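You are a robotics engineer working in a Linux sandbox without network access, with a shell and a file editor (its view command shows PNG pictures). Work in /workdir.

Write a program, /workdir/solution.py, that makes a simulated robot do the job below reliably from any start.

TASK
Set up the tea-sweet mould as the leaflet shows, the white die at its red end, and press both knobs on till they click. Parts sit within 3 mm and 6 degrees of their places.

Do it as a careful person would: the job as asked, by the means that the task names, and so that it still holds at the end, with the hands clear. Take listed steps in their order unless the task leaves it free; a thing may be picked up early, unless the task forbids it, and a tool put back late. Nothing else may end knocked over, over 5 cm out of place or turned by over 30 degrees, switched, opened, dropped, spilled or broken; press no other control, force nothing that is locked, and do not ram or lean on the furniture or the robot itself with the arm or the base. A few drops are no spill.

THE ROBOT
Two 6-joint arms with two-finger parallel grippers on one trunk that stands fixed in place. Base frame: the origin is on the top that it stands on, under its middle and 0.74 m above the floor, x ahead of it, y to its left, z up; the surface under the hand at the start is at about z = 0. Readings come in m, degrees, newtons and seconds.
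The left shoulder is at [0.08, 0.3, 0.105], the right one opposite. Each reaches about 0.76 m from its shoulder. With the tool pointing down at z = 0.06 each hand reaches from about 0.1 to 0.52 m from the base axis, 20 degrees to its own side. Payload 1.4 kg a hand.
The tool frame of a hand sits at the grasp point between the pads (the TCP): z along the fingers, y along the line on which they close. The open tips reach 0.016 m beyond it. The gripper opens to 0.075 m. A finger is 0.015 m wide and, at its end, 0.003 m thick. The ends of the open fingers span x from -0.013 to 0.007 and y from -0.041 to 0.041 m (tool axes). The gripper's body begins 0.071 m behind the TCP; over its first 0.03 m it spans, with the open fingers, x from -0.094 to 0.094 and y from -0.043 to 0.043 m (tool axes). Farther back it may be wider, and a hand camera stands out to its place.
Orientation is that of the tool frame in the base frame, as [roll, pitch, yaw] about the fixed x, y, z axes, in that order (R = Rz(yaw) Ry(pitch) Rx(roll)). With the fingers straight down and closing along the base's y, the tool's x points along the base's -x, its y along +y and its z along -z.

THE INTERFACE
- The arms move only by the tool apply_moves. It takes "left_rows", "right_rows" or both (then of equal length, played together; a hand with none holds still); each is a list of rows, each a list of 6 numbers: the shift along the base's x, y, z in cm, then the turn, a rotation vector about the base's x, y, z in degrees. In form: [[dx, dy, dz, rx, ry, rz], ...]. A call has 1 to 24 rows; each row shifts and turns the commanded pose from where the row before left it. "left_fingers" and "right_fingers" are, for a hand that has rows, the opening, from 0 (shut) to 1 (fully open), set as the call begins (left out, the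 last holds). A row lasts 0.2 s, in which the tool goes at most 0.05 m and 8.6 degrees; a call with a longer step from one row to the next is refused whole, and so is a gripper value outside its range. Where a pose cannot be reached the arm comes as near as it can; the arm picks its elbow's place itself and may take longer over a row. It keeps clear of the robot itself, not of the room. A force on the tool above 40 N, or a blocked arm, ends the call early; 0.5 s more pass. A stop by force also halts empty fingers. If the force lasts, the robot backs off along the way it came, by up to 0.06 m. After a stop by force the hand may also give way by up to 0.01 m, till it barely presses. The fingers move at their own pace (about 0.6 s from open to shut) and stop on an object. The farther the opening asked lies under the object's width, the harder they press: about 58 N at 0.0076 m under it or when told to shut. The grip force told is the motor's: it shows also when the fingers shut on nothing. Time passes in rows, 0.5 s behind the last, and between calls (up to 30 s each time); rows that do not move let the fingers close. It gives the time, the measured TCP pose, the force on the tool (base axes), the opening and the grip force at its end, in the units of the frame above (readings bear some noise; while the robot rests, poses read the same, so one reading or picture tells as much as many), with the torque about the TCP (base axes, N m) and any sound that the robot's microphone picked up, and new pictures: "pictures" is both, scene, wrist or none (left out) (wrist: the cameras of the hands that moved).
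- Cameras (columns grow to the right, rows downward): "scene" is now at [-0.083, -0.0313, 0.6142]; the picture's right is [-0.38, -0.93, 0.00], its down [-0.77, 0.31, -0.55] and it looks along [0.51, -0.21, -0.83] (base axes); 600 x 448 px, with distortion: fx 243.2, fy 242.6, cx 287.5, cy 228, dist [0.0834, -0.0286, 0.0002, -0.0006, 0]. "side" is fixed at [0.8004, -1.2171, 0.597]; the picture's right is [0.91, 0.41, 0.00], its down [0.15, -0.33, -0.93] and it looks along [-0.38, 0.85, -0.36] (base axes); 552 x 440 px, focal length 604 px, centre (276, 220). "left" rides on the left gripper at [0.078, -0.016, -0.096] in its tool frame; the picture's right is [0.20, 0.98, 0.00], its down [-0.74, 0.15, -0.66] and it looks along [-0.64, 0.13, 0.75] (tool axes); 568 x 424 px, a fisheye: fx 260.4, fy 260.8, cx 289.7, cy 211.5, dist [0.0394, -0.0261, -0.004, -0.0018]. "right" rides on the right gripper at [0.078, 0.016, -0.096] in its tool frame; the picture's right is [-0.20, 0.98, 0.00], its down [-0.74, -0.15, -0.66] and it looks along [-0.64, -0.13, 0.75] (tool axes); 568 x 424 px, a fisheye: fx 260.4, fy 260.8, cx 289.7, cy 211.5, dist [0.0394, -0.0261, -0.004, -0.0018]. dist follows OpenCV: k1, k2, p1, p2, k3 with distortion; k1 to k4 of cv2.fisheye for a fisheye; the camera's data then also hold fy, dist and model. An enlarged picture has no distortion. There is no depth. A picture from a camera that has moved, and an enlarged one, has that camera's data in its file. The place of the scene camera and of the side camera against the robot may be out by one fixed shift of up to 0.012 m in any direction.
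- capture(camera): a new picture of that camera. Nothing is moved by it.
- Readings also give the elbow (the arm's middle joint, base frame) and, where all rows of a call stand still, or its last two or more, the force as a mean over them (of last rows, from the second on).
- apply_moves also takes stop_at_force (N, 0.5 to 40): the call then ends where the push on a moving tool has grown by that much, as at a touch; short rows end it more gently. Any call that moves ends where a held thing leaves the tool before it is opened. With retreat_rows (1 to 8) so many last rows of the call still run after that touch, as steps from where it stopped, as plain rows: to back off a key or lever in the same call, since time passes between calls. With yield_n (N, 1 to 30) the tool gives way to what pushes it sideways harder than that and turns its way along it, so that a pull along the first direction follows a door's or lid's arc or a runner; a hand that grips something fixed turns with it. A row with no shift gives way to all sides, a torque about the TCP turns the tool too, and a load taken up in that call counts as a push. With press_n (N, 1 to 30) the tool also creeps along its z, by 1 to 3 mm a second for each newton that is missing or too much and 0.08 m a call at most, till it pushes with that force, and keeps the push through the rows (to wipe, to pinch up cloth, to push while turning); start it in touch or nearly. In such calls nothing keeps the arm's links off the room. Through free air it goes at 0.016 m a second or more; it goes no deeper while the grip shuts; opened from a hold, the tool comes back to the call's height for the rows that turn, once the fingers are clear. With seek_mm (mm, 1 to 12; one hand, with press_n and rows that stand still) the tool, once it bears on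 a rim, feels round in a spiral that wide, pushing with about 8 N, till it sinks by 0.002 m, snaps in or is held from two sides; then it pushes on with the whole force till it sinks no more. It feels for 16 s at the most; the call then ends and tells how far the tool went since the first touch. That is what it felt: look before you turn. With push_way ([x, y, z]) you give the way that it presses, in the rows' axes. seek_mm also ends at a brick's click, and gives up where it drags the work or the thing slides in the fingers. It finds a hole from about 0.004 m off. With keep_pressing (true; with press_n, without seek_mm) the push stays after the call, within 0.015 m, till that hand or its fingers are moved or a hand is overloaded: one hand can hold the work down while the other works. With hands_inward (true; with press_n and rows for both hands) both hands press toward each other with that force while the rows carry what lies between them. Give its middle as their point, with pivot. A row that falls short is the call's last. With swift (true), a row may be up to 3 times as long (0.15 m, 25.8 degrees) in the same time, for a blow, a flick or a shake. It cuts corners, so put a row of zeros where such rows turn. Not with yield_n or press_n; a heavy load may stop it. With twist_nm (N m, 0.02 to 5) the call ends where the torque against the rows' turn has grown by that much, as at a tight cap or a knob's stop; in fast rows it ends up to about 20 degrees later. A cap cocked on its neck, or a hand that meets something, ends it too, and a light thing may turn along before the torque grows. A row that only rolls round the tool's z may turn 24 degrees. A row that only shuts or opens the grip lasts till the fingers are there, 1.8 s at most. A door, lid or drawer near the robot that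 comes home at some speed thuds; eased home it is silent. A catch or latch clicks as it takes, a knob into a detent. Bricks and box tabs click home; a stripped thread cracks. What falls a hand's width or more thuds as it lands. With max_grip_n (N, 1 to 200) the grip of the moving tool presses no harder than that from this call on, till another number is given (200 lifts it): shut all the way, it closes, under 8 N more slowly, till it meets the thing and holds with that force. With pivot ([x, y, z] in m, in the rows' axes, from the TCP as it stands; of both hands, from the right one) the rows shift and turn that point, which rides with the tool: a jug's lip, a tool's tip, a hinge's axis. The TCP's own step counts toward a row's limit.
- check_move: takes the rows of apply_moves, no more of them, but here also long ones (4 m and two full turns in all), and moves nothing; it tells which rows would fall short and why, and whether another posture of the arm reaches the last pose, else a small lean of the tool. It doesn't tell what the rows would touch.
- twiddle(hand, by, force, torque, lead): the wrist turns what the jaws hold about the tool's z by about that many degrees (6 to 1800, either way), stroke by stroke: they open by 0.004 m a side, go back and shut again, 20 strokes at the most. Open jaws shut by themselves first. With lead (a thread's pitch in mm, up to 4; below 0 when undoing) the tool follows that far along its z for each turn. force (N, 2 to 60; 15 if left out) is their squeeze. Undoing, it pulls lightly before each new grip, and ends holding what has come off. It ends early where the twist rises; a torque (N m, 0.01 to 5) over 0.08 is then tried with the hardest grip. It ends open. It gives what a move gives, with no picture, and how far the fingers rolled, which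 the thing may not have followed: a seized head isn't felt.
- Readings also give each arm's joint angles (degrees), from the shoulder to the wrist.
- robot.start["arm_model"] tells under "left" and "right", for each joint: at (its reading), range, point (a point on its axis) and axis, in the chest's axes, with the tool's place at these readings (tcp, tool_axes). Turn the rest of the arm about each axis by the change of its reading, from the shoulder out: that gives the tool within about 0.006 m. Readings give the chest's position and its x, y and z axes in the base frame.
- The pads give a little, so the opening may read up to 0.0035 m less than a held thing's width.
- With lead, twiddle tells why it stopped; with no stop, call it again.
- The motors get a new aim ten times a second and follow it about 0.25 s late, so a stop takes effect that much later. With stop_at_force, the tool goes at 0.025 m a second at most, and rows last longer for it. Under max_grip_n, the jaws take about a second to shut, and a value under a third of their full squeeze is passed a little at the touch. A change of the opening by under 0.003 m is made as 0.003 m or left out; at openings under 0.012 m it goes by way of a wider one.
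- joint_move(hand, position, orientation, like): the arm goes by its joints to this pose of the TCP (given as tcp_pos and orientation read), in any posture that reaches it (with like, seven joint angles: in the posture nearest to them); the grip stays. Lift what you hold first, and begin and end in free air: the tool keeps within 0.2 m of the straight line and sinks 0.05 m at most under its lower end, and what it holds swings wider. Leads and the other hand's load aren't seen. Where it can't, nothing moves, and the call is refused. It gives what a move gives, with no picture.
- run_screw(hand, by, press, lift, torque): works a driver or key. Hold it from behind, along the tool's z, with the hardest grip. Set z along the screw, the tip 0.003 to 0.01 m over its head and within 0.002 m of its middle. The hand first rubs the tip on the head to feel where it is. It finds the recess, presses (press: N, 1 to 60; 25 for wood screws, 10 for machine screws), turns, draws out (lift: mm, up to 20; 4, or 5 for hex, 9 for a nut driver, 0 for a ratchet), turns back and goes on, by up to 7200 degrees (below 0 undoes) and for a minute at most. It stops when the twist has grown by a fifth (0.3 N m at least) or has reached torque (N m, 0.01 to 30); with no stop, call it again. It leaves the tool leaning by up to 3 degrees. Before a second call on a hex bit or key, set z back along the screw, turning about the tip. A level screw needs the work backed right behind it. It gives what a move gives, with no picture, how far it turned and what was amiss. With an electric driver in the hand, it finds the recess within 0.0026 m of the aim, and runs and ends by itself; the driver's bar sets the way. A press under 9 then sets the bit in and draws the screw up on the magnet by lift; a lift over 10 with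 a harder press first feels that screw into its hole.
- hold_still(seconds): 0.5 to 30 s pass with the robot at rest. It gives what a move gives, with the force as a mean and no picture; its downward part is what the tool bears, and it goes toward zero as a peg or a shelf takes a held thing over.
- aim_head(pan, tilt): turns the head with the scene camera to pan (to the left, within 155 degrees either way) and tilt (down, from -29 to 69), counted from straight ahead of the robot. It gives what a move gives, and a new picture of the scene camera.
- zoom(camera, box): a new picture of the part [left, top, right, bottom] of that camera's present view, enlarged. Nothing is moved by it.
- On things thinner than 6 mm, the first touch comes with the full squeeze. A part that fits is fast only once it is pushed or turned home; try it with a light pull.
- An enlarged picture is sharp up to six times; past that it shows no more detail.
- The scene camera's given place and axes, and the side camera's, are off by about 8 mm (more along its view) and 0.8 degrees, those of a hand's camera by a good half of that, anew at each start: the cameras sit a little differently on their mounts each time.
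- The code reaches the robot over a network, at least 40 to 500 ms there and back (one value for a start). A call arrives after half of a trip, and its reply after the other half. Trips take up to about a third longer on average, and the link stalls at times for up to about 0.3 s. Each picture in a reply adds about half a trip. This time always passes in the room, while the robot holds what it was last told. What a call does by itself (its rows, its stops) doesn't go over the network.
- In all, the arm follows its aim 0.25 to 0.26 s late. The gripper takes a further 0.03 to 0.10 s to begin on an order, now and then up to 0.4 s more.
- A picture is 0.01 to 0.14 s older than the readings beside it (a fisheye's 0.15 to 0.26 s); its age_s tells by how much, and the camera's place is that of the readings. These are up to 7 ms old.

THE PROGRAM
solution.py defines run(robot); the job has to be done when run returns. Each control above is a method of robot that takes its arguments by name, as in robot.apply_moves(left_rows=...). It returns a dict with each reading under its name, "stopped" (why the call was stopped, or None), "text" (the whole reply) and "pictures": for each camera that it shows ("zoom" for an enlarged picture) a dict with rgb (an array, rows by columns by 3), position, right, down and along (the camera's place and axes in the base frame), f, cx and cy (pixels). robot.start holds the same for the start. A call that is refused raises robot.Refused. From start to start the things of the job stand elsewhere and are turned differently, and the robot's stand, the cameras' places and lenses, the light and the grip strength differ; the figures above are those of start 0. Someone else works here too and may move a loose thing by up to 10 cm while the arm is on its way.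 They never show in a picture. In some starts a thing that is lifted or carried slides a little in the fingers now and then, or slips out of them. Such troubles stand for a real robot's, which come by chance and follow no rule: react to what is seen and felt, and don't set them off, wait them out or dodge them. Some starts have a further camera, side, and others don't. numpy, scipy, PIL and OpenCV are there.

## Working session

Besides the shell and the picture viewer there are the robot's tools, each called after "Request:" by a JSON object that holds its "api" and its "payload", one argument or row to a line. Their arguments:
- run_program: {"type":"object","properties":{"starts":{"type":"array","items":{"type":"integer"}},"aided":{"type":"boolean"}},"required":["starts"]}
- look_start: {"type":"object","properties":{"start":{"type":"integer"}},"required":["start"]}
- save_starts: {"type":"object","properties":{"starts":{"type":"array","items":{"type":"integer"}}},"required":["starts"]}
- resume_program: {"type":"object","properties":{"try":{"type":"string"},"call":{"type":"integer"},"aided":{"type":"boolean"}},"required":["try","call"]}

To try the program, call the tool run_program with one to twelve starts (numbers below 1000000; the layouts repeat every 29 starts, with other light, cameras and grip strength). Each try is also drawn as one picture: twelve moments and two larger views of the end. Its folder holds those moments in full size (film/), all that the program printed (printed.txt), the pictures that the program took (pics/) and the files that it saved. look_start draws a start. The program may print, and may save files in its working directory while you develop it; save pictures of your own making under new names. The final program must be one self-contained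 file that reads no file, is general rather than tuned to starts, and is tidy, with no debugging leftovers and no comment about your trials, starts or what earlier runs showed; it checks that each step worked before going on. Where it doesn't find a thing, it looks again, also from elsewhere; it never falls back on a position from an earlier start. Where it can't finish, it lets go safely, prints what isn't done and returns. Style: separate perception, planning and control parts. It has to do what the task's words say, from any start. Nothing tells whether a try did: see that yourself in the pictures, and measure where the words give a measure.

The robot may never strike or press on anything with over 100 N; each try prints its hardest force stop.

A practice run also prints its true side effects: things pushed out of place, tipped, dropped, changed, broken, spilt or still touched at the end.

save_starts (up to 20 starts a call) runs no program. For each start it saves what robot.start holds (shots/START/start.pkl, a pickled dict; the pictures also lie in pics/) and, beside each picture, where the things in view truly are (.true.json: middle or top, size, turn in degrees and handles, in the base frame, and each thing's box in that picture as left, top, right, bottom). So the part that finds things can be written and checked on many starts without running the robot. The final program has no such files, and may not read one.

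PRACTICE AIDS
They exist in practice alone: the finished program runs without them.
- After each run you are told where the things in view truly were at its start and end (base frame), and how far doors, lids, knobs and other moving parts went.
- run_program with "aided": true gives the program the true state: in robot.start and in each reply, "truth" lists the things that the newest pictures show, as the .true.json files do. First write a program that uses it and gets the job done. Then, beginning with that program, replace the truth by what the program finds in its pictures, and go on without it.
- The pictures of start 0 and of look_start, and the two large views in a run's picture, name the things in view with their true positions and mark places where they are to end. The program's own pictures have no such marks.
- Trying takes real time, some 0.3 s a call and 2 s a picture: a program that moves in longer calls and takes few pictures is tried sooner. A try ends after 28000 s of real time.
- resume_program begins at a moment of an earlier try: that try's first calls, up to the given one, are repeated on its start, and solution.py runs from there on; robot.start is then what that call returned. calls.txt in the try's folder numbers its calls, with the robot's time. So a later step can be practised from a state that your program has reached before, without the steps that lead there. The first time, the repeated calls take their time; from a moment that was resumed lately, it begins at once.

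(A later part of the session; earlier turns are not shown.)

```bash
cd /workdir && cat src/c_shapes.py
```

```text
class Box:
    def __init__(self, size, centre=(0, 0, 0)):
        self.half, self.centre = np.array(size) * MM / 2, np.array(centre) * MM
        self.vertices = self.centre + self.half * list(itertools.product((-1, 1), repeat=3))

    def distance(self, points):
        d = abs(points - self.centre) - self.half
        return np.linalg.norm(np.maximum(d, 0), axis=-1) + np.minimum(d.max(-1), 0)


class Cylinder:
    """An upright turned body, from (radius, height) pairs. Distances are to the plain cylinder around it."""

    def __init__(self, *profile):
        radii, heights = np.array(profile).T * MM
        self.half, self.centre = np.array((radii.max(), np.ptp(heights) / 2)), UP * (heights.max() + heights.min()) / 2
        self.vertices = np.vstack([circle((0, 0, z), radius, 48)[0] for radius, z in profile])

    def distance(self, points):
        p = points - self.centre
        d = np.stack([np.hypot(p[..., 0], p[..., 1]), abs(p[..., 2])], -1) - self.half
        return np.linalg.norm(np.maximum(d, 0), axis=-1) + np.minimum(d.max(-1), 0)


class Hull:
    def __init__(self, vertices):
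        self.vertices = np.array(vertices) * MM
        self.planes = ConvexHull(self.vertices).equations

    def distance(self, points):
        return (points @ self.planes[:, :3].T + self.planes[:, 3]).max(-1)


def line(a, b, count):
    """Points and tangents of a straight edge that is given in mm."""
    a, b = np.array(a) * MM, np.array(b) * MM
    return a + (np.arange(count)[:, None] + 0.5) / count * (b - a), np.tile(unit(b - a), (count, 1))


def circle(centre, radius, count):
    """Points and tangents of a level rim that is given in mm."""
    a = (np.arange(count) + 0.5) / count * 2 * np.pi
    return (centre + radius * np.c_[np.cos(a), np.sin(a), 0 * a]) * MM, np.c_[-np.sin(a), np.cos(a), 0 * a]


def joined(edges):
    return tuple(map(np.vstack, zip(*edges)))


def outline(vertices, eye, count):
    """Points and tangents along the silhouette of a convex body, clockwise as the eye sees it."""
    rays = vertices - eye
    along = unit(unit(rays).mean(0))
    right = unit(np.cross(along, X if abs(along[0]) < 0.9 else Y))
    flat = rays @ np.c_[right, np.cross(along, right)] / np.maximum(rays @ along, 1e-3)[:, None]
    ring = cv2.convexHull((flat * 1000).astype(np.float32), returnPoints=False).ravel()
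    corners = vertices[np.r_[ring, ring[0]]]
    run = np.r_[0, np.cumsum(np.linalg.norm(np.diff(unit(corners - eye), axis=0), axis=1))]
    at = (np.arange(count) + 0.5) / count * run[-1]
    points = np.stack([np.interp(at, run, column) for column in corners.T], -1)
    return points, unit(np.diff(corners, axis=0)[np.searchsorted(run, at) - 1])


def skin(vertices, spacing):
    """Points that cover the surface of a convex body."""
    points = []
    for corners in vertices[ConvexHull(vertices).simplices]:
        n = int(np.ptp(corners, axis=0).max() / spacing * 2) + 1
        points.append(np.array([(i, j, n - i - j) for i in range(n + 1) for j in range(n + 1 - i)]) @ corners / n)
    points = np.vstack([vertices] + points)
    return points[np.unique(np.round(points / spacing), axis=0, return_index=True)[1]]


# =====================================================================================================
# The parts, as the leaflet shows them, and the hand (sizes in mm)
# =====================================================================================================

DIE_ORDER = ("white", "yellow", "green", "pink", "blue", "black")
SOCKETS = (-105, -63, -21, 21, 63, 105)
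GROOVES = (-135, 135)
PEGS = (-160, 160)
MOULD_TOP, SOCKET_DEPTH, GROOVE_DEPTH, PEG_TOP = 28, 11, 6, 76
TRAY_FLOOR = 7 * MM
ON_SIDE, ON_HEAD = rot(X * np.pi / 2), rot(X * np.pi)


class Kind:
    """A convex part with its origin in its middle. It may rest in any of the attitudes `rests`."""

    solid_colour = True

    def __init__(self, name, colour, solid, rests=(np.eye(3),)):
        self.name, self.colour, self.solid, self.rests = name, colour, solid, rests
        self.round = isinstance(solid, Cylinder)
        self.width = np.ptp(solid.vertices[:, 1])
        self.skin = skin(solid.vertices, max(7 * MM, self.width / 6))
        self.turns = [flat_pose(0, 0, 0, yaw) for yaw in np.radians(np.arange(0, 360, 15 if self.round else 180))]

    def depth(self, R):
        """How far the part reaches below its origin in this attitude."""
        return -(self.solid.vertices @ R[2, :3]).min()

    def at_rest(self, T):
        """The pose made square with the table."""
        if lying(T):
            return flat_pose(*T[:3, 3], np.arctan2(T[0, 2], -T[1, 2])) @ pose(ON_SIDE)
        if self.round:
            return pose(None if upright(T) else ON_HEAD, T[:3, 3])
        return flat_pose(*T[:3, 3], yaw_of(T))

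    def edges(self, eye):
        return outline(self.solid.vertices, eye, 90)

    def probes(self, eye):
        """Points that show the part's colour, and points just beside it that do not."""
        points, tangents = outline(self.solid.vertices, eye, 28)
        outward = unit(np.cross(tangents, points - eye))
        return np.vstack([points - outward * 3 * MM, points[::2] * 0.4]), points + outward * 4 * MM


class Bar(Kind):
    """A glossy square bar. A face that is seen at a glancing angle only mirrors what lies around it."""

    def edges(self, eye):
        half, corners = self.solid.half, self.solid.vertices
        seen = (abs(eye) - half) / np.linalg.norm(eye) > 0.2
        return outline(corners[((corners * eye > 0) & seen).any(1) | ~seen.any()], eye, 90)


class Die(Kind):
    """A flower die. Its flower is on its upper face, which has a sharp rim."""

    FACE = 18.85

    def __init__(self, colour):
        solid = Cylinder((13, -self.FACE), (14, 1.4 - self.FACE), (14, self.FACE - 2.8), (12, self.FACE))
        super().__init__(colour + " die", colour, solid, (np.eye(3), ON_SIDE))

    def edges(self, eye):
        points, tangents = circle((0, 0, self.FACE), 12, 44)
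        near = (points[:, :2] @ unit(eye[:2]) > 2 * MM) & (eye[2] > (self.FACE + 8) * MM)
        return joined([super().edges(eye), (points[near], tangents[near])])


class Plank(Kind):
    """A long piece of wood that is known by its top face and the holes in it."""

    solid_colour = False

    def __init__(self, name, colour, solid, holes):
        super().__init__(name, colour, solid)
        self.holes = holes
        self.x, self.y = solid.half[:2] / MM
        self.bottom, self.top = solid.vertices[[0, -1], 2] / MM

    def long_edges(self, y):
        return [line((-self.x, y, self.top), (self.x, y, self.top), 56)]

    def edge_list(self, eye):
        x, y = self.x, self.y
        edges = [circle((at, 0, self.top), radius, int(12 + radius)) for at, radius in self.holes]
        for s in (-1, 1):
            edges += self.long_edges(s * y) + [line((s * x, -y, self.top), (s * x, y, self.top), 14)]
            if s * eye[1] > (y + 25) * MM:
                edges.append(line((-x, s * y, self.bottom), (x, s * y, self.bottom), 36))
            if s * eye[0] > (x + 25) * MM:
                edges.append(line((s * x, -y, self.bottom), (s * x, y, self.bottom), 10))
        return edges

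    def edges(self, eye):
        return joined(self.edge_list(eye))

    def probes(self, eye):
        x, y = self.x - 18, self.y - 6
        inside = [line((-x, s * y, self.top), (x, s * y, self.top), 16)[0] for s in (-1, 1)]
        points, tangents = outline(self.solid.vertices, eye, 48)
        return np.vstack(inside), points + unit(np.cross(tangents, points - eye)) * 7 * MM


class Mould(Plank):
    """The base. Its origin is on the table, and its red end is at -x."""

    def __init__(self):
        super().__init__("mould", "mould wood", Box((380.3, 79.8, 25.2), (0, 0, MOULD_TOP - 12.6)),
                         [(at, 14.36) for at in SOCKETS])

    def long_edges(self, y):
        spans = ((-self.x, -144, 8), (-126, 126, 40), (144, self.x, 8))
        return [line((a, y, self.top), (b, y, self.top), count) for a, b, count in spans]

    def edge_list(self, eye):
        across = [at + side for at in GROOVES for side in (-8.8, 8.8)] + [15.7 - self.x]
        return super().edge_list(eye) + [line((x, -self.y, self.top), (x, self.y, self.top), 14) for x in across]


class Leaflet(Kind):
    """The leaflet on its stand. Its origin is the middle of its lower edge, and it leans towards +y."""

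    FACE = np.array([(-210, 0, 1), (210, 0, 1), (210, 149, 264), (-210, 149, 264)])

    def __init__(self):
        super().__init__("leaflet", "white", Hull([*self.FACE, (-210, 193, 0), (210, 193, 0)]))

    def edges(self, eye):
        return outline(self.FACE * MM, eye, 120)

    def probes(self, eye):
        middle = self.FACE.mean(0) * MM
        rim = self.edges(eye)[0][::2] - middle
        return middle + np.vstack([rim * 0.92, rim[::3] * 0.5]), middle + rim * 1.08


class Mast(Kind):
    """The foot of the mast that bears the robot's head. It is known by the dark square block on it."""

    solid_colour = False
    POLE = Hull(np.vstack([circle((0, 0, 110), 32, 12)[0], circle((0, 0, 80), 32, 12)[0], circle((-160, 0, 550), 20, 12)[0]]) / MM)

    def __init__(self):
        super().__init__("mast", None, Cylinder((50, 0), (50, 80)))

    def edges(self, eye):
        return joined([line((34, -27, 80), (34, 27, 80), 20)] + [line((-27, y, 80), (27, y, 80), 20) for y in (-34, 34)])


MAST = Mast()
MOULD = Mould()
LEAFLET = Leaflet()
PEG = Kind("peg", "brass", Cylinder((6, MOULD_TOP), (6, PEG_TOP - 3), (4, PEG_TOP)))
BOARD = Plank("board", "light wood", Box((356, 54, 20)), [(at, 15.2) for at in SOCKETS] + [(at, 6.5) for at in PEGS])
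STICK = Bar("stick", "rosewood", Box((120, 16, 22)), (np.eye(3), ON_SIDE))
KNOB = Kind("knob", "rosewood", Cylinder((13, -13), (13, 8.5), (10.85, 11.3), (9.15, 13)), (np.eye(3), ON_SIDE))
DIES = [Die(colour) for colour in DIE_ORDER]


class Group:
    """Pieces, each a kind and its pose, as one shape. They hide each other, and `screens` hide them too."""

    solid_colour = False
    SIGHT = np.array([1.5, 3, 5, 8, 12, 17, 23, 30, 38, 47, 58, 70, 85]) * MM

    def __init__(self, pieces, screens=()):
        self.pieces, self.screens = pieces, screens
        self.known = []

    def edges(self, eye):
        for near, edges in self.known:
            if np.linalg.norm(near - eye) < 4 * MM:
                return edges
        self.known.append((eye, joined(self.free_edges(piece, eye) for piece in self.pieces)))
        return self.known[-1][1]

    def free_edges(self, piece, eye):
        kind, T = piece
        points, tangents = kind.edges(apply(inv(T), eye))
        points, tangents = apply(T, points), tangents @ T[:3, :3].T
        for other in (*self.pieces, *self.screens):
            if other is not piece:
                sight = points[:, None] + unit(eye - points)[:, None] * self.SIGHT[:, None]
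                free = (other[0].solid.distance(apply(inv(other[1]), sight)) > 0.4 * MM + 0.03 * self.SIGHT).all(1)
                points, tangents = points[free], tangents[free]
        return points, tangents


MAX_OPENING = 75 * MM


class Hand:
    """The gripper at a given opening, in the tool frame."""

    solid_colour = False
    PAD = 10 * MM       # how far beyond the tool's origin a part is gripped
    TIP = np.array([(7, 0, 16), (-5.5, 0, 16), (7, 2.6, 16), (-5.5, 2.6, 16),
                    (7, 0, -12), (7, 7, -12), (-29, 0, -12), (-29, 7, -12)]) * MM
    ROOT = np.array([(7, 0, -12), (7, 7, -12), (-29, 0, -12), (-29, 7, -12), (-54, 1, -39), (-54, 19, -39),
                     (7, 2, -52), (7, 25, -52), (-54, 2, -52), (-54, 25, -52)]) * MM
    SLIDE = Box((102, 28, 19), (-43, 14, -61.5)).vertices
    PALM = Box((102, 96, 26), (-43, 0, -76)).vertices
    MOTOR = Cylinder((32, -188), (32, -88)).vertices - X * 44.5 * MM
    CAMERA = Box((30, 56, 30), (91, 0, -108)).vertices
    BRACKET = Box((90, 40, 24), (35, 0, -116)).vertices
    RIDGES = (((6.1, 2.2, 14), (6.1, 6.3, -9)), ((6.3, 7.5, -14), (6.4, 15.8, -34)),
              ((-5.5, -0.6, 14), (-27.2, 0.1, -10)), ((-30.5, 0.4, -14), (-46.9, 1.6, -32)))
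    FINGER_SKIN = np.vstack([skin(TIP, 4 * MM), skin(ROOT, 7 * MM), skin(SLIDE, 16 * MM)])
    BODY_SKIN = np.vstack([skin(body, 16 * MM) for body in (PALM, MOTOR, CAMERA, BRACKET)])

    def __init__(self, opening):
        self.opening = opening

    def on_side(self, points, side):
        return (points + Y * self.opening / 2) * (1, side, 1)

    def bodies(self, sides=(-1, 1)):
        """The convex pieces that the hand's camera sees, with the fingers on these sides."""
        return ([self.on_side(piece, side) for piece in (self.TIP, self.ROOT) for side in sides]
                + [self.on_side(self.SLIDE, side) for side in (-1, 1)] + [self.PALM])

    def skin(self):
        return np.vstack([self.on_side(self.FINGER_SKIN, side) for side in (-1, 1)] + [self.BODY_SKIN])

    def edges(self, eye):
        points, tangents = joined(line(a, b, 11) for a, b in self.RIDGES)
        return np.vstack([self.on_side(points, side) for side in (-1, 1)]), np.vstack([tangents * (1, -1, 1), tangents])


@dataclass
class Step:
    kind: Kind
    seat: np.ndarray    # the part's final pose in the mould's frame
    entry: float        # how far above its seat it first meets its hole or peg
    title: str


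def leaflet_steps():
    def step(kind, along, bottom, entry, title, yaw=0.0):
        return Step(kind, flat_pose(along * MM, 0, bottom * MM + kind.depth(np.eye(3)), yaw), entry * MM, title)

    ends = ("red", "plain")
    board = MOULD_TOP - GROOVE_DEPTH + 22
    return ([step(STICK, at, MOULD_TOP - GROOVE_DEPTH, GROOVE_DEPTH, f"rest stick at the {end} end", np.pi / 2)
             for at, end in zip(GROOVES, ends)]
            + [step(die, at, MOULD_TOP - SOCKET_DEPTH, SOCKET_DEPTH, die.name) for die, at in zip(DIES, SOCKETS)]
            + [step(BOARD, 0, board, PEG_TOP - board, "six-hole board")]
            + [step(KNOB, at, board + 20, PEG_TOP - board - 20, f"knob at the {end} end") for at, end in zip(PEGS, ends)])


@dataclass(eq=False)
class Part:
    kind: Kind
    T: np.ndarray = None        # where it was last seen; None while it is in a hand or lost
    seat: np.ndarray = None     # its pose in the mould's frame, once it is there

    def bodies(self):
        return [] if self.T is None else [apply(self.T, self.kind.solid.vertices)]


@dataclass
class Load:
    part: Part
    hold: np.ndarray            # the tool's pose in the part's frame


class Mishap(Exception):
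    """Something did not go as planned."""


class World:
    """What is known of the table."""

    def __init__(self, steps):
        self.mould = self.leaflet = None
        self.mast = np.eye(4)
        self.parts = [Part(step.kind) for step in steps]

    def move_mould(self, T):
        self.mould = levelled(T)
        for part in self.parts:
            if part.seat is not None:
                part.T = self.mould @ part.seat

    def assembly(self):
        """The mould with all that sits in it, in the mould's frame."""
        return Group([(MOULD, np.eye(4))] + [(PEG, flat_pose(at * MM, 0)) for at in PEGS]
                     + [(part.kind, part.seat) for part in self.parts if part.seat is not None])

    def floors(self):
        """The heights of the table, the mould and, once it is on, the board."""
        return [0.0, MOULD_TOP * MM] + [part.T[2, 3] + BOARD.top * MM for part in self.seated(BOARD)]

    def floor_at(self, points):
        x, y = abs(apply(inv(self.mould), points).T[:2] / MM)
        level = sum((x < plank.x) & (y < plank.y) for plank in (MOULD, BOARD)[:len(self.floors()) - 1])
        return np.array(self.floors())[level]

    def seated(self, kind):
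        return [part for part in self.parts if part.seat is not None and part.kind is kind]

    def loose(self, kind=None):
        return [part for part in self.parts if part.seat is None and kind in (None, part.kind)]
```

```bash
cd /workdir && cat src/d_vision.py src/g_arm.py
```

```text
# =====================================================================================================
# Perception
# =====================================================================================================

# The shades of each colour against the table's: log(red / green), log(blue / green), their spread, and the
# range of log brightness. The further shades are those of shadow, sheen and mirrored wood.
COLOURS = {
    "white": [(0.06, -0.02, 0.03, -0.5, 0.8), (0.14, -0.08, 0.035, -0.8, -0.1)],
    "black": [(0.06, 0.04, 0.06, -4.0, -0.65), (0.2, -0.08, 0.06, -4.0, -1.4), (0.33, -0.25, 0.08, -4.0, -1.75)],
    "blue": [(-0.30, 0.46, 0.16, -1.8, 0.2)],
    "green": [(-0.28, -0.26, 0.11, -1.4, 0.3)],
    "pink": [(0.40, 0.09, 0.08, -0.6, 0.5), (0.5, 0.02, 0.06, -1.0, -0.3)],
    "yellow": [(0.20, -0.95, 0.15, -1.2, 0.4)],
    "rosewood": [(0.56, -0.19, 0.09, -2.5, -0.8), (0.7, -0.42, 0.09, -2.6, -1.5), (0.42, -0.08, 0.05, -1.4, -0.7),
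                 (0.31, -0.03, 0.04, -1.0, -0.5), (0.22, 0.0, 0.035, -0.7, -0.1)],
    "table": [(0.0, 0.0, 0.028, -0.7, 0.3)],
    "tray wood": [(0.35, -0.30, 0.05, -1.6, -0.55), (0.26, -0.2, 0.04, -1.1, -0.4)],
    "mould wood": [(0.34, -0.44, 0.06, -1.3, 0.3)],
    "light wood": [(0.22, -0.37, 0.06, -1.1, 0.4)],
    "red": [(1.1, -0.05, 0.25, -0.9, 0.2)],
}
PART_COLOURS = (*DIE_ORDER, "rosewood")


class View:
    """One picture, with the camera's pose T in the base frame."""

    def __init__(self, picture, T=None):
        self.T = camera_pose(picture) if T is None else T
        self.focal = np.array([picture["f"], picture.get("fy", picture["f"])])
        self.centre = np.array([picture["cx"], picture["cy"]]) - 0.5
        self.model, self.dist = picture.get("model"), picture.get("dist")
        self.image = cv2.GaussianBlur(picture["rgb"].astype(np.float32), (0, 0), 0.7) + 4
        self.size = np.array(self.image.shape[1::-1])
        self.blind = cv2.dilate((self.image.max(2) < 14).astype(np.uint8), np.ones((15, 15))) * (self.model == "fisheye")
        self.hidden = self.blind.copy()
        self.table = None
        self._odds, self._shares = None, {}

    @property
    def eye(self):
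        return self.T[:3, 3]

    def project(self, points):
        x, y, z = np.moveaxis(apply(inv(self.T), points), -1, 0)
        k = self.dist
        if self.model == "fisheye":
            r = np.hypot(x, y) + 1e-12
            angle = np.arctan2(r, z)
            scale = angle * np.polyval([*k[::-1], 1], np.minimum(angle, 1.3) ** 2) / r
        else:
            scale = 1 / np.maximum(z, 2e-3)
            if self.model == "radial":
                scale *= np.polyval([k[1], k[0], 1], np.minimum((x * x + y * y) * scale ** 2, 2.0))
        return np.stack([x * scale, y * scale], -1) * self.focal + self.centre

    def rays(self, pixels):
        flat = (np.asarray(pixels, float) - self.centre) / self.focal
        seen = np.linalg.norm(flat, axis=-1, keepdims=True) + 1e-12
        true, k = seen, self.dist
        for _ in range(6 if self.model else 0):
            terms = [*k[::-1], 1] if self.model == "fisheye" else [k[1], k[0], 1]
            true = seen / np.polyval(terms, np.minimum(true, 1.3) ** 2)
        angle = true if self.model == "fisheye" else np.arctan(true)
        return np.concatenate([flat / seen * np.sin(angle), np.cos(angle)], -1) @ self.T[:3, :3].T

    def on_plane(self, pixels, z):
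        rays = self.rays(pixels)
        return self.eye + rays * ((z - self.eye[2]) / np.minimum(rays[..., 2:], -1e-3))

    def lookup(self, image, pixels):
        x, y = np.moveaxis(np.clip(np.rint(pixels), 0, self.size - 1).astype(int), -1, 0)
        return image[y, x]

    def shows(self, pixels):
        return ((pixels > 3) & (pixels < self.size - 4)).all(-1) & (self.lookup(self.hidden, pixels) == 0)

    def hide(self, bodies):
        """Marks what these convex bodies cover, instead of what was marked before."""
        covered = np.zeros_like(self.blind)
        for vertices in bodies:
            if ((vertices - self.eye) @ self.T[:3, 2]).max() > 0.02:
                polygon = self.project(outline(vertices, self.eye, 60)[0])
                cv2.fillPoly(covered, [np.clip(polygon, -2e4, 2e4).round().astype(np.int32)], 1)
        self.hidden = self.blind | cv2.dilate(covered, np.ones((2 * int(self.focal[0] / 200) + 3,) * 2))

    def tints(self):
        red, green, blue = np.moveaxis(cv2.GaussianBlur(self.image, (0, 0), 0.6), -1, 0)
        return np.log(np.dstack([red / green, blue / green, (red + green + blue) / 3]))

    def balance(self, known=None):
        """Takes the table's colour as the reference for all others; `known` is from this camera's last picture."""
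        grid = np.stack(np.meshgrid(np.arange(0.1, 0.55, 0.005), np.arange(-0.6, 0.35, 0.005), 0.0), -1).reshape(-1, 3)
        pixels = self.project(grid)
        tints = self.lookup(self.tints(), pixels[self.shows(pixels)])
        self.table = np.array([-0.07, -0.01, 5.0]) if known is None else known
        for width in (0.2, 0.08, 0.04) if known is None else (0.04,):
            near = (np.linalg.norm(tints[:, :2] - self.table[:2], axis=1) < width) & (tints[:, 2] > self.table[2] - 0.8)
            if near.sum() > 150:
                self.table = np.r_[np.median(tints[near, :2], axis=0), np.percentile(tints[near, 2], 65)]
        return self.table

    def share(self, colour):
        """For each pixel, from 0 to 1, how surely it has this colour."""
        if self._odds is None:
            a, b, light = np.moveaxis(self.tints() - self.table.astype(np.float32), -1, 0)

            def odds(a0, b0, spread, darkest, lightest):
                miss = ((a - a0) ** 2 + (b - b0) ** 2) / spread ** 2 + ((light - np.clip(light, darkest, lightest)) / 0.1) ** 2
                return np.square(np.square(6 / (6 + miss)))

            self._odds = {name: np.max([odds(*shade) for shade in shades], axis=0) for name, shades in COLOURS.items()}
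        if colour not in self._shares:
            rivals = sum(odds * (0.3 if name in PART_COLOURS and colour in PART_COLOURS else 1)
                         for name, odds in self._odds.items() if name != colour)
            self._shares[colour] = self._odds[colour] / (self._odds[colour] + rivals + 0.002)
        return self._shares[colour]


def project_edges(view, T, shape):
    """The shape's edge points that the view shows: base-frame points, pixels and outward normals in the picture."""
    points, tangents = shape.edges(apply(inv(T), view.eye))
    points = apply(T, points)
    pixels = view.project(points)
    along = unit(view.project(points + tangents @ T[:3, :3].T * 1e-4) - pixels)
    shown = view.shows(pixels)
    return points[shown], pixels[shown], np.c_[along[:, 1], -along[:, 0]][shown]


def find_edges(view, pixels, normals, reach, colour):
    """How far along each normal the picture's edge lies, and how clear it is. With a colour, that has to end there."""
    steps = np.arange(-np.ceil(reach) - 3, np.ceil(reach) + 3.1, 0.5)

    def profile(image):
        lines = [(pixels + side * normals[:, ::-1] * (1, -1))[:, None] + steps[:, None] * normals[:, None]
                 for side in (-1.2, 0, 1.2)]
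        return sum(cv2.remap(image, at.astype(np.float32), None, cv2.INTER_LINEAR, borderMode=cv2.BORDER_REPLICATE)
                   for at in lines) / 3

    values = profile(view.image)
    slope = np.linalg.norm(values[:, 2:] - values[:, :-2], axis=2)
    before, here, after = slope[:, 4:-6], slope[:, 5:-5], slope[:, 6:-4]
    clear = np.minimum(here / (values[:, 6:-6].mean(2) + 30) / 0.1, 1) * ((here >= before) & (here > after))
    if colour:
        share = profile(view.share(colour))
        inner, outer = share[:, :-12] + share[:, 2:-10], share[:, 12:] + share[:, 10:-2]
        clear = clear * np.clip((inner - outer) * 0.7 + 0.3, 0.15, 1)
    best = (clear * (1 + 0.002 * here) * np.exp(-0.5 * (steps[6:-6] / reach) ** 2)).argmax(1)
    a, b, c, clear = (column[np.arange(len(best)), best] for column in (before, here, after, clear))
    return steps[6:-6][best] + 0.25 * np.clip((a - c) / (a - 2 * b + c - 1e-6), -2, 2), clear


@dataclass
class Fit:
    T: np.ndarray
    information: np.ndarray     # about a shift and a turn of the shape's origin, in base axes
    matched: int                # edge points that lie on an edge of the picture
    shown: int
    quality: float              # up to 1; it counts clear edges for more than faint ones

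    def good(self, least, share):
        return self.matched >= max(least, share * self.shown)


def fit_pose(shape, views, start, spread, prior=None, axes=None, reaches=(7, 5, 3, 2, 1.2, 0.8, 0.8)):
    """Moves a shape until its edges lie on the pictures' edges.

    `spread` tells how far it may be from `prior`: three shifts and three turns, along and about the
    frame `axes` (base axes at the shape's origin, if left out). `reaches` are search ranges in mm.
    """
    T, prior = start, start if prior is None else prior
    axes = pose(p=prior[:3, 3]) if axes is None else axes
    stiffness = np.diag(np.asarray(spread, float) ** -2)
    for reach in reaches:
        rows, misses, weights, scales = [np.zeros((0, 6))], [[]], [[]], [[]]
        for view in views:
            points, pixels, normals = project_edges(view, T, shape)
            if len(points) == 0:
                continue
            slopes = np.stack([((view.project(points + step) - pixels) * normals).sum(1) for step in np.eye(3) * 1e-5], 1) / 1e-5
            span = np.clip(reach * MM * np.median(np.linalg.norm(slopes, axis=1)), 2, 30)
            miss, clear = find_edges(view, pixels, normals, span, shape.colour if shape.solid_colour and reach >= 2 else None)
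            rows.append(np.c_[slopes, np.cross(points - axes[:3, 3], slopes)] @ np.kron(np.eye(2), axes[:3, :3]))
            misses.append(miss), weights.append(clear * (clear > 0.08)), scales.append(np.full(len(miss), span / 3.5))
        J, miss, weight, scale = np.vstack(rows), *map(np.concatenate, (misses, weights, scales))
        offset, step = untwist(inv(axes) @ T @ inv(prior) @ axes), np.zeros(6)
        for widen in (3, 2, 1, 1, 1):
            w = weight / (1 + ((miss - J @ step) / (scale * widen)) ** 2) / np.maximum(scale * 2, 0.8) ** 2
            step = np.linalg.solve(J.T * w @ J + stiffness, J.T * w @ miss - stiffness @ offset)
        T = axes @ twist(step) @ inv(axes) @ T
    to_base = np.kron(np.eye(2), axes[:3, :3])
    to_base[:3, 3:] = np.cross(axes[:3, :3].T, T[:3, 3] - axes[:3, 3]).T
    J = J @ np.linalg.inv(to_base)
    matched = (abs(miss - J @ to_base @ step) < 1.6 * scale) & (weight > 0.15)
    return Fit(T, J.T * w @ J, int(matched.sum()), len(miss), np.sqrt(weight[matched]).sum() / (len(miss) + 15))


def turned_guesses(shape, view, T, span, count=4):
    """The likeliest poses of a shape if the camera looks up to `span` degrees off its given direction."""
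    points, _, normals = project_edges(view, T, shape)
    if len(points) < 20:
        return [T]
    light = np.log(view.image + 30)
    across, down = cv2.Sobel(light, -1, 1, 0) / 8, cv2.Sobel(light, -1, 0, 1) / 8
    slopes = [np.linalg.norm(across * np.cos(a) + down * np.sin(a), axis=2) for a in np.arange(8) * np.pi / 8]
    evidence = np.dstack([cv2.GaussianBlur(np.minimum(slope, 0.06), (0, 0), view.focal[0] / 130) for slope in slopes])
    evidence = (evidence - 0.7 * evidence.mean(2, keepdims=True)) * (view.hidden == 0)[..., None]
    bins = np.rint(np.arctan2(normals[:, 1], normals[:, 0]) / np.pi * 8).astype(int) % 8
    pans, rolls = np.arange(-span, span + 0.1, 0.7), np.arange(-span, span + 0.1, 1.5)
    turns = np.radians(list(itertools.product(pans, pans, rolls)))
    moves = [view.T @ pose(rot(turn)) @ inv(view.T) for turn in turns]
    scores = np.array([view.lookup(evidence, view.project(apply(move, points)))[np.arange(len(bins)), bins].mean()
                       for move in moves])
    guesses = []
    for _ in range(count):
        best = scores.argmax()
        guesses.append(moves[best] @ T)
        scores[np.linalg.norm(turns - turns[best], axis=1) < 3 * DEG] = -1
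    return guesses


def colour_match(kind, view, T, shifts=np.zeros((1, 3))):
    """For the part at each shift of T, up to 1: how well its colour fills its outline and ends there."""
    share = view.share(kind.colour)
    means = []
    for probes, least in zip(kind.probes(apply(inv(T), view.eye)), (0.75, 0.6)):
        pixels = view.project(apply(T, probes) + shifts[:, None])
        shown = view.shows(pixels)
        means.append((view.lookup(share, pixels) * shown).sum(1) / np.maximum(shown.sum(1), least * len(probes)))
    return means[0] * (1 - means[1]) ** 1.5


def relief(view, face):
    """How much fine detail the middle of a face with this pose shows, or None if it is not well in view."""
    steps = np.arange(-12, 12.1, 0.4) * MM
    grid = np.stack(np.meshgrid(steps, steps, 0.0), -1)[:, :, 0]
    pixels, middle = view.project(apply(face, grid)), np.linalg.norm(grid, axis=2) < 7 * MM
    if unit(apply(inv(face), view.eye))[2] < 0.35 or view.shows(pixels[middle]).mean() < 0.9:
        return None
    light = np.log(view.lookup(cv2.GaussianBlur(view.image.mean(2), (0, 0), 1.0), pixels) + 60)
    return np.percentile(abs(cv2.GaussianBlur(light, (0, 0), 0.8) - cv2.GaussianBlur(light, (0, 0), 2))[middle], 85)


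def search(kind, view, allowed, floor=TRAY_FLOOR / 2, rests=(np.eye(3),)):
    """Poses in which the part may rest in this picture, with their scores. `allowed` picks the places to try."""
    mask = ((view.share(kind.colour) > 0.5) & (view.hidden == 0)).astype(np.uint8)
    count, labels, stats, _ = cv2.connectedComponentsWithStats(cv2.morphologyEx(mask, cv2.MORPH_OPEN, np.ones((2, 2))))
    size = np.ptp(kind.solid.vertices, axis=0)
    pitch, yaw_step = (3 * MM, 15 * DEG) if kind.round else (4 * MM, 6 * DEG) if kind is STICK else (10 * MM, 4 * DEG)
    found = []
    for label in np.flatnonzero(stats[1:, 4] > 25) + 1:
        pixels = np.argwhere(labels == label)[:, ::-1]
        for rest in rests:
            height = floor + kind.depth(rest)
            if kind is LEAFLET:
                spots = view.on_plane(pixels, 0.02) * (1, 1, 0)
            else:
                spots = view.on_plane(pixels, height)
            spots = np.unique(np.round(spots[allowed(spots), :2] / pitch), axis=0) * pitch
            if len(spots) * pitch ** 2 < 0.3 * size[0] * size[1]:
                continue
            spots = spots[::len(spots) // 1500 + 1]
            middle = spots.mean(0)
            shifts = np.c_[spots - middle, np.zeros(len(spots))]
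            spin = 1e-9 if kind.round and upright(rest) else 2 * np.pi if kind is LEAFLET else np.pi
            poses = [flat_pose(*middle, height, yaw) @ pose(rest) for yaw in np.arange(0, spin, yaw_step)]
            scores = np.array([colour_match(kind, view, T, shifts) for T in poses])
            for _ in range(2):
                turn, spot = np.unravel_index(scores.argmax(), scores.shape)
                if scores[turn, spot] > 0.25:
                    found.append((scores[turn, spot], shifted(poses[turn], shifts[spot])))
                scores[:, np.linalg.norm(shifts - shifts[spot], axis=1) < size[1] * 1.3] = 0
    return sorted(found, key=lambda hit: -hit[0])

# =====================================================================================================
# Control
# =====================================================================================================

class Arm:
    """Moves one arm to true poses, and keeps its readings. A move that is stopped raises a Mishap."""

    ROWS = 24
    SHAKE = np.radians((0.8, 1.1, -1.0, 0.8, 0.9, 0.9))
    STIFFNESS = np.array((80, 80, 80, 10, 10, 10))      # N m per radian

    def __init__(self, robot, hand):
        self.robot, self.hand = robot, hand
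        self.model = ArmModel(robot.start, hand)
        self.take(robot.start)
        self.command = self.model.read_pose(robot.start)
        self.adrift = True          # the robot's aim may differ from `command`
        self.bias = np.zeros(6)     # what the joints sag
        self.load = None
        self.snapped = False        # whether the load was heard to snap on, and not to pop off since

    def take(self, reply):
        self.reply = reply
        self.q = self.model.kinematics.inverse(self.model.read_pose(reply))
        self.opening = reply[self.hand + "_gripper_width"]

    @property
    def tool(self):
        return self.model.tool(self.q)

    @property
    def held(self):
        return self.tool @ inv(self.load.hold)

    def grips(self, kind, askew=12 * MM):
        return -4.2 * MM < self.opening - kind.width < 1.8 * MM + askew and self.reply[self.hand + "_gripper_force"] > 10

    def accept(self, reply):
        self.take(reply)
        heard = str(reply.get("heard"))
        self.snapped = heard.rfind("snap") > heard.rfind("pop") or self.snapped and "pop" not in heard
        dbg_reply(self, reply) #DBG
        trouble = reply["stopped"] or "out of reach" in reply["text"] and "the pose is out of reach"
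        if trouble:
            self.command, self.adrift = self.model.read_pose(reply), True
            raise Mishap(f"the {self.hand} arm was stopped: {trouble}")

    def call(self, rows, **options):
        self.accept(self.robot.apply_moves(**{self.hand + "_rows": np.asarray(rows, float).tolist()}, **options))

    def swing(self, q):
        """Lets the robot find its own way to a posture, in free air."""
        T = self.model.kinematics.forward(q)
        reply = self.robot.joint_move(hand=self.hand, position=T[:3, 3].tolist(), orientation=to_euler(T).tolist(),
                                      like=np.degrees(np.insert(q, 2, 0)).tolist())
        self.command, self.adrift = T, False
        self.accept(reply)

    def play(self, postures):
        """Commands one posture per row; a step that is too long for a row gets several."""
        poses, rows = [self.command, *map(self.model.kinematics.forward, postures)], []
        for A, B in zip(poses, poses[1:]):
            shift, turn = (B - A)[:3, 3] * 100, np.degrees(rotvec(B @ inv(A)))
            count = int(max(np.linalg.norm(shift) / 4.5, np.linalg.norm(turn) / 8)) + 1
            rows += [np.r_[shift, turn] / count] * count
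        self.command = poses[-1]
        for i in range(0, len(rows), self.ROWS):
            self.call(rows[i:i + self.ROWS])

    def follow(self, path, pace=0.028):
        """Goes along a path of postures, at most `pace` metres a row. It slows down at the end, as the arm would swing on."""
        path = np.array(between([self.model.kinematics.inverse(self.command), *(q + self.bias for q in path)], 3 * DEG))
        poses = [self.model.kinematics.forward(q) for q in path]
        lengths = [max(gap(a, b), angle_between(a, b) * 0.25, 1e-9) for a, b in zip(poses, poses[1:])]
        run = np.r_[0, np.cumsum(lengths)]
        speeds = np.r_[0.5, np.ones(max(int(np.ceil(run[-1] / pace - 1.9)), 0)), 0.7, 0.45, 0.2, 0.05]
        marks = np.cumsum(speeds) / speeds.sum() * run[-1]
        self.play([*np.stack([np.interp(marks, run, joint) for joint in path.T], -1), path[-1], path[-1]])

    def straight(self, T, pace=0.012):
        """Goes to a true tool pose in a straight line."""
        start = self.tool
        turn, shift = rotvec(T @ inv(start)), T[:3, 3] - start[:3, 3]
        shares = np.linspace(0, 1, int(np.linalg.norm(shift) / 0.01) + 2)[1:]
        self.follow([self.model.nearest_joints(pose(rot(turn * s) @ start[:3, :3], start[:3, 3] + shift * s))
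                     for s in shares], pace)

    def plumb(self, T, height, step=1.3 * MM, linger=4, shake=(0.8, 0.5)):
        """Goes along the vertical through the tool pose T to this height above it, and gives the height reached.

        The joints are shaken a little on the way, which frees them from their friction.
        """
        start = self.tool[2, 3] - T[2, 3]
        heights = np.r_[np.linspace(start, height, int(abs(height - start) / step) + 2)[1:], [height] * linger]
        postures = [self.model.nearest_joints(shifted(T, UP * z)) + self.bias for z in heights]
        sizes = np.linspace(*shake, len(heights)) * (-1) ** np.arange(len(heights))
        self.play([q + self.SHAKE * size for q, size in zip(postures, sizes)] + postures[-1:] * 2)
        return self.tool[2, 3] - T[2, 3]

    def settle(self, T, tolerance, tries=2):
        """Comes to rest within `tolerance` of a true tool pose in free air, from above."""
        if self.adrift:
            self.swing(self.model.kinematics.inverse(self.command))
        goal, over = self.model.nearest_joints(T), shifted(T, UP * max(self.tool[2, 3] - T[2, 3], 0))
        if not alike(self.tool, over, 8 * MM, 3 * DEG):
            self.straight(over)
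        for _ in range(tries):
            self.plumb(T, 0.0, 5 * MM, 15, (1.0, 0.2))
            dbg("settle", [], [], (self.tool[:3, 3] - T[:3, 3]) * 1000, np.degrees(self.q - goal), np.degrees(self.bias)) #DBG
            if not alike(self.tool, self.model.tool(goal), 12 * MM, 3 * DEG):
                self.bias, self.adrift = np.zeros(6), True
                raise Mishap(f"something holds the {self.hand} hand back")
            self.bias = np.clip(self.bias + 0.4 * (goal - self.q), -1.5 * DEG, 1.5 * DEG)
            if gap(self.tool, T) < tolerance:
                break

    def relax(self):
        """Stops pushing on whatever the hand touches."""
        self.play([self.q + self.bias] * 2)

    def grip(self, opening):
        self.call(np.zeros((4, 6)), **{self.hand + "_fingers": float(np.clip(opening / MAX_OPENING, 0, 1))})

    def press(self, point, force):
        """Pushes straight down at this point for a moment, by aiming the soft joints past their places."""
        local, rest = apply(inv(self.tool), point), self.q + self.bias
        levers = np.array([point[2] - apply(self.model.tool(self.q + step), local)[2] for step in np.eye(6) * 1e-4]) / 1e-4
        shares = np.r_[np.linspace(0, 1, 9)[1:], np.ones(5), np.linspace(1, 0, 6)[1:], 0, 0]
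        self.play([rest + levers * force * share / self.STIFFNESS for share in shares[:13]]) #DBG
        dbg("press", [], [], force, self.reply[self.hand + "_contact_force"], self.reply.get("heard"), untwist(inv(self.model.tool(rest - self.bias)) @ self.tool) * S6); shares = shares[13:] #DBG
        self.play([rest + levers * force * share / self.STIFFNESS for share in shares])
```

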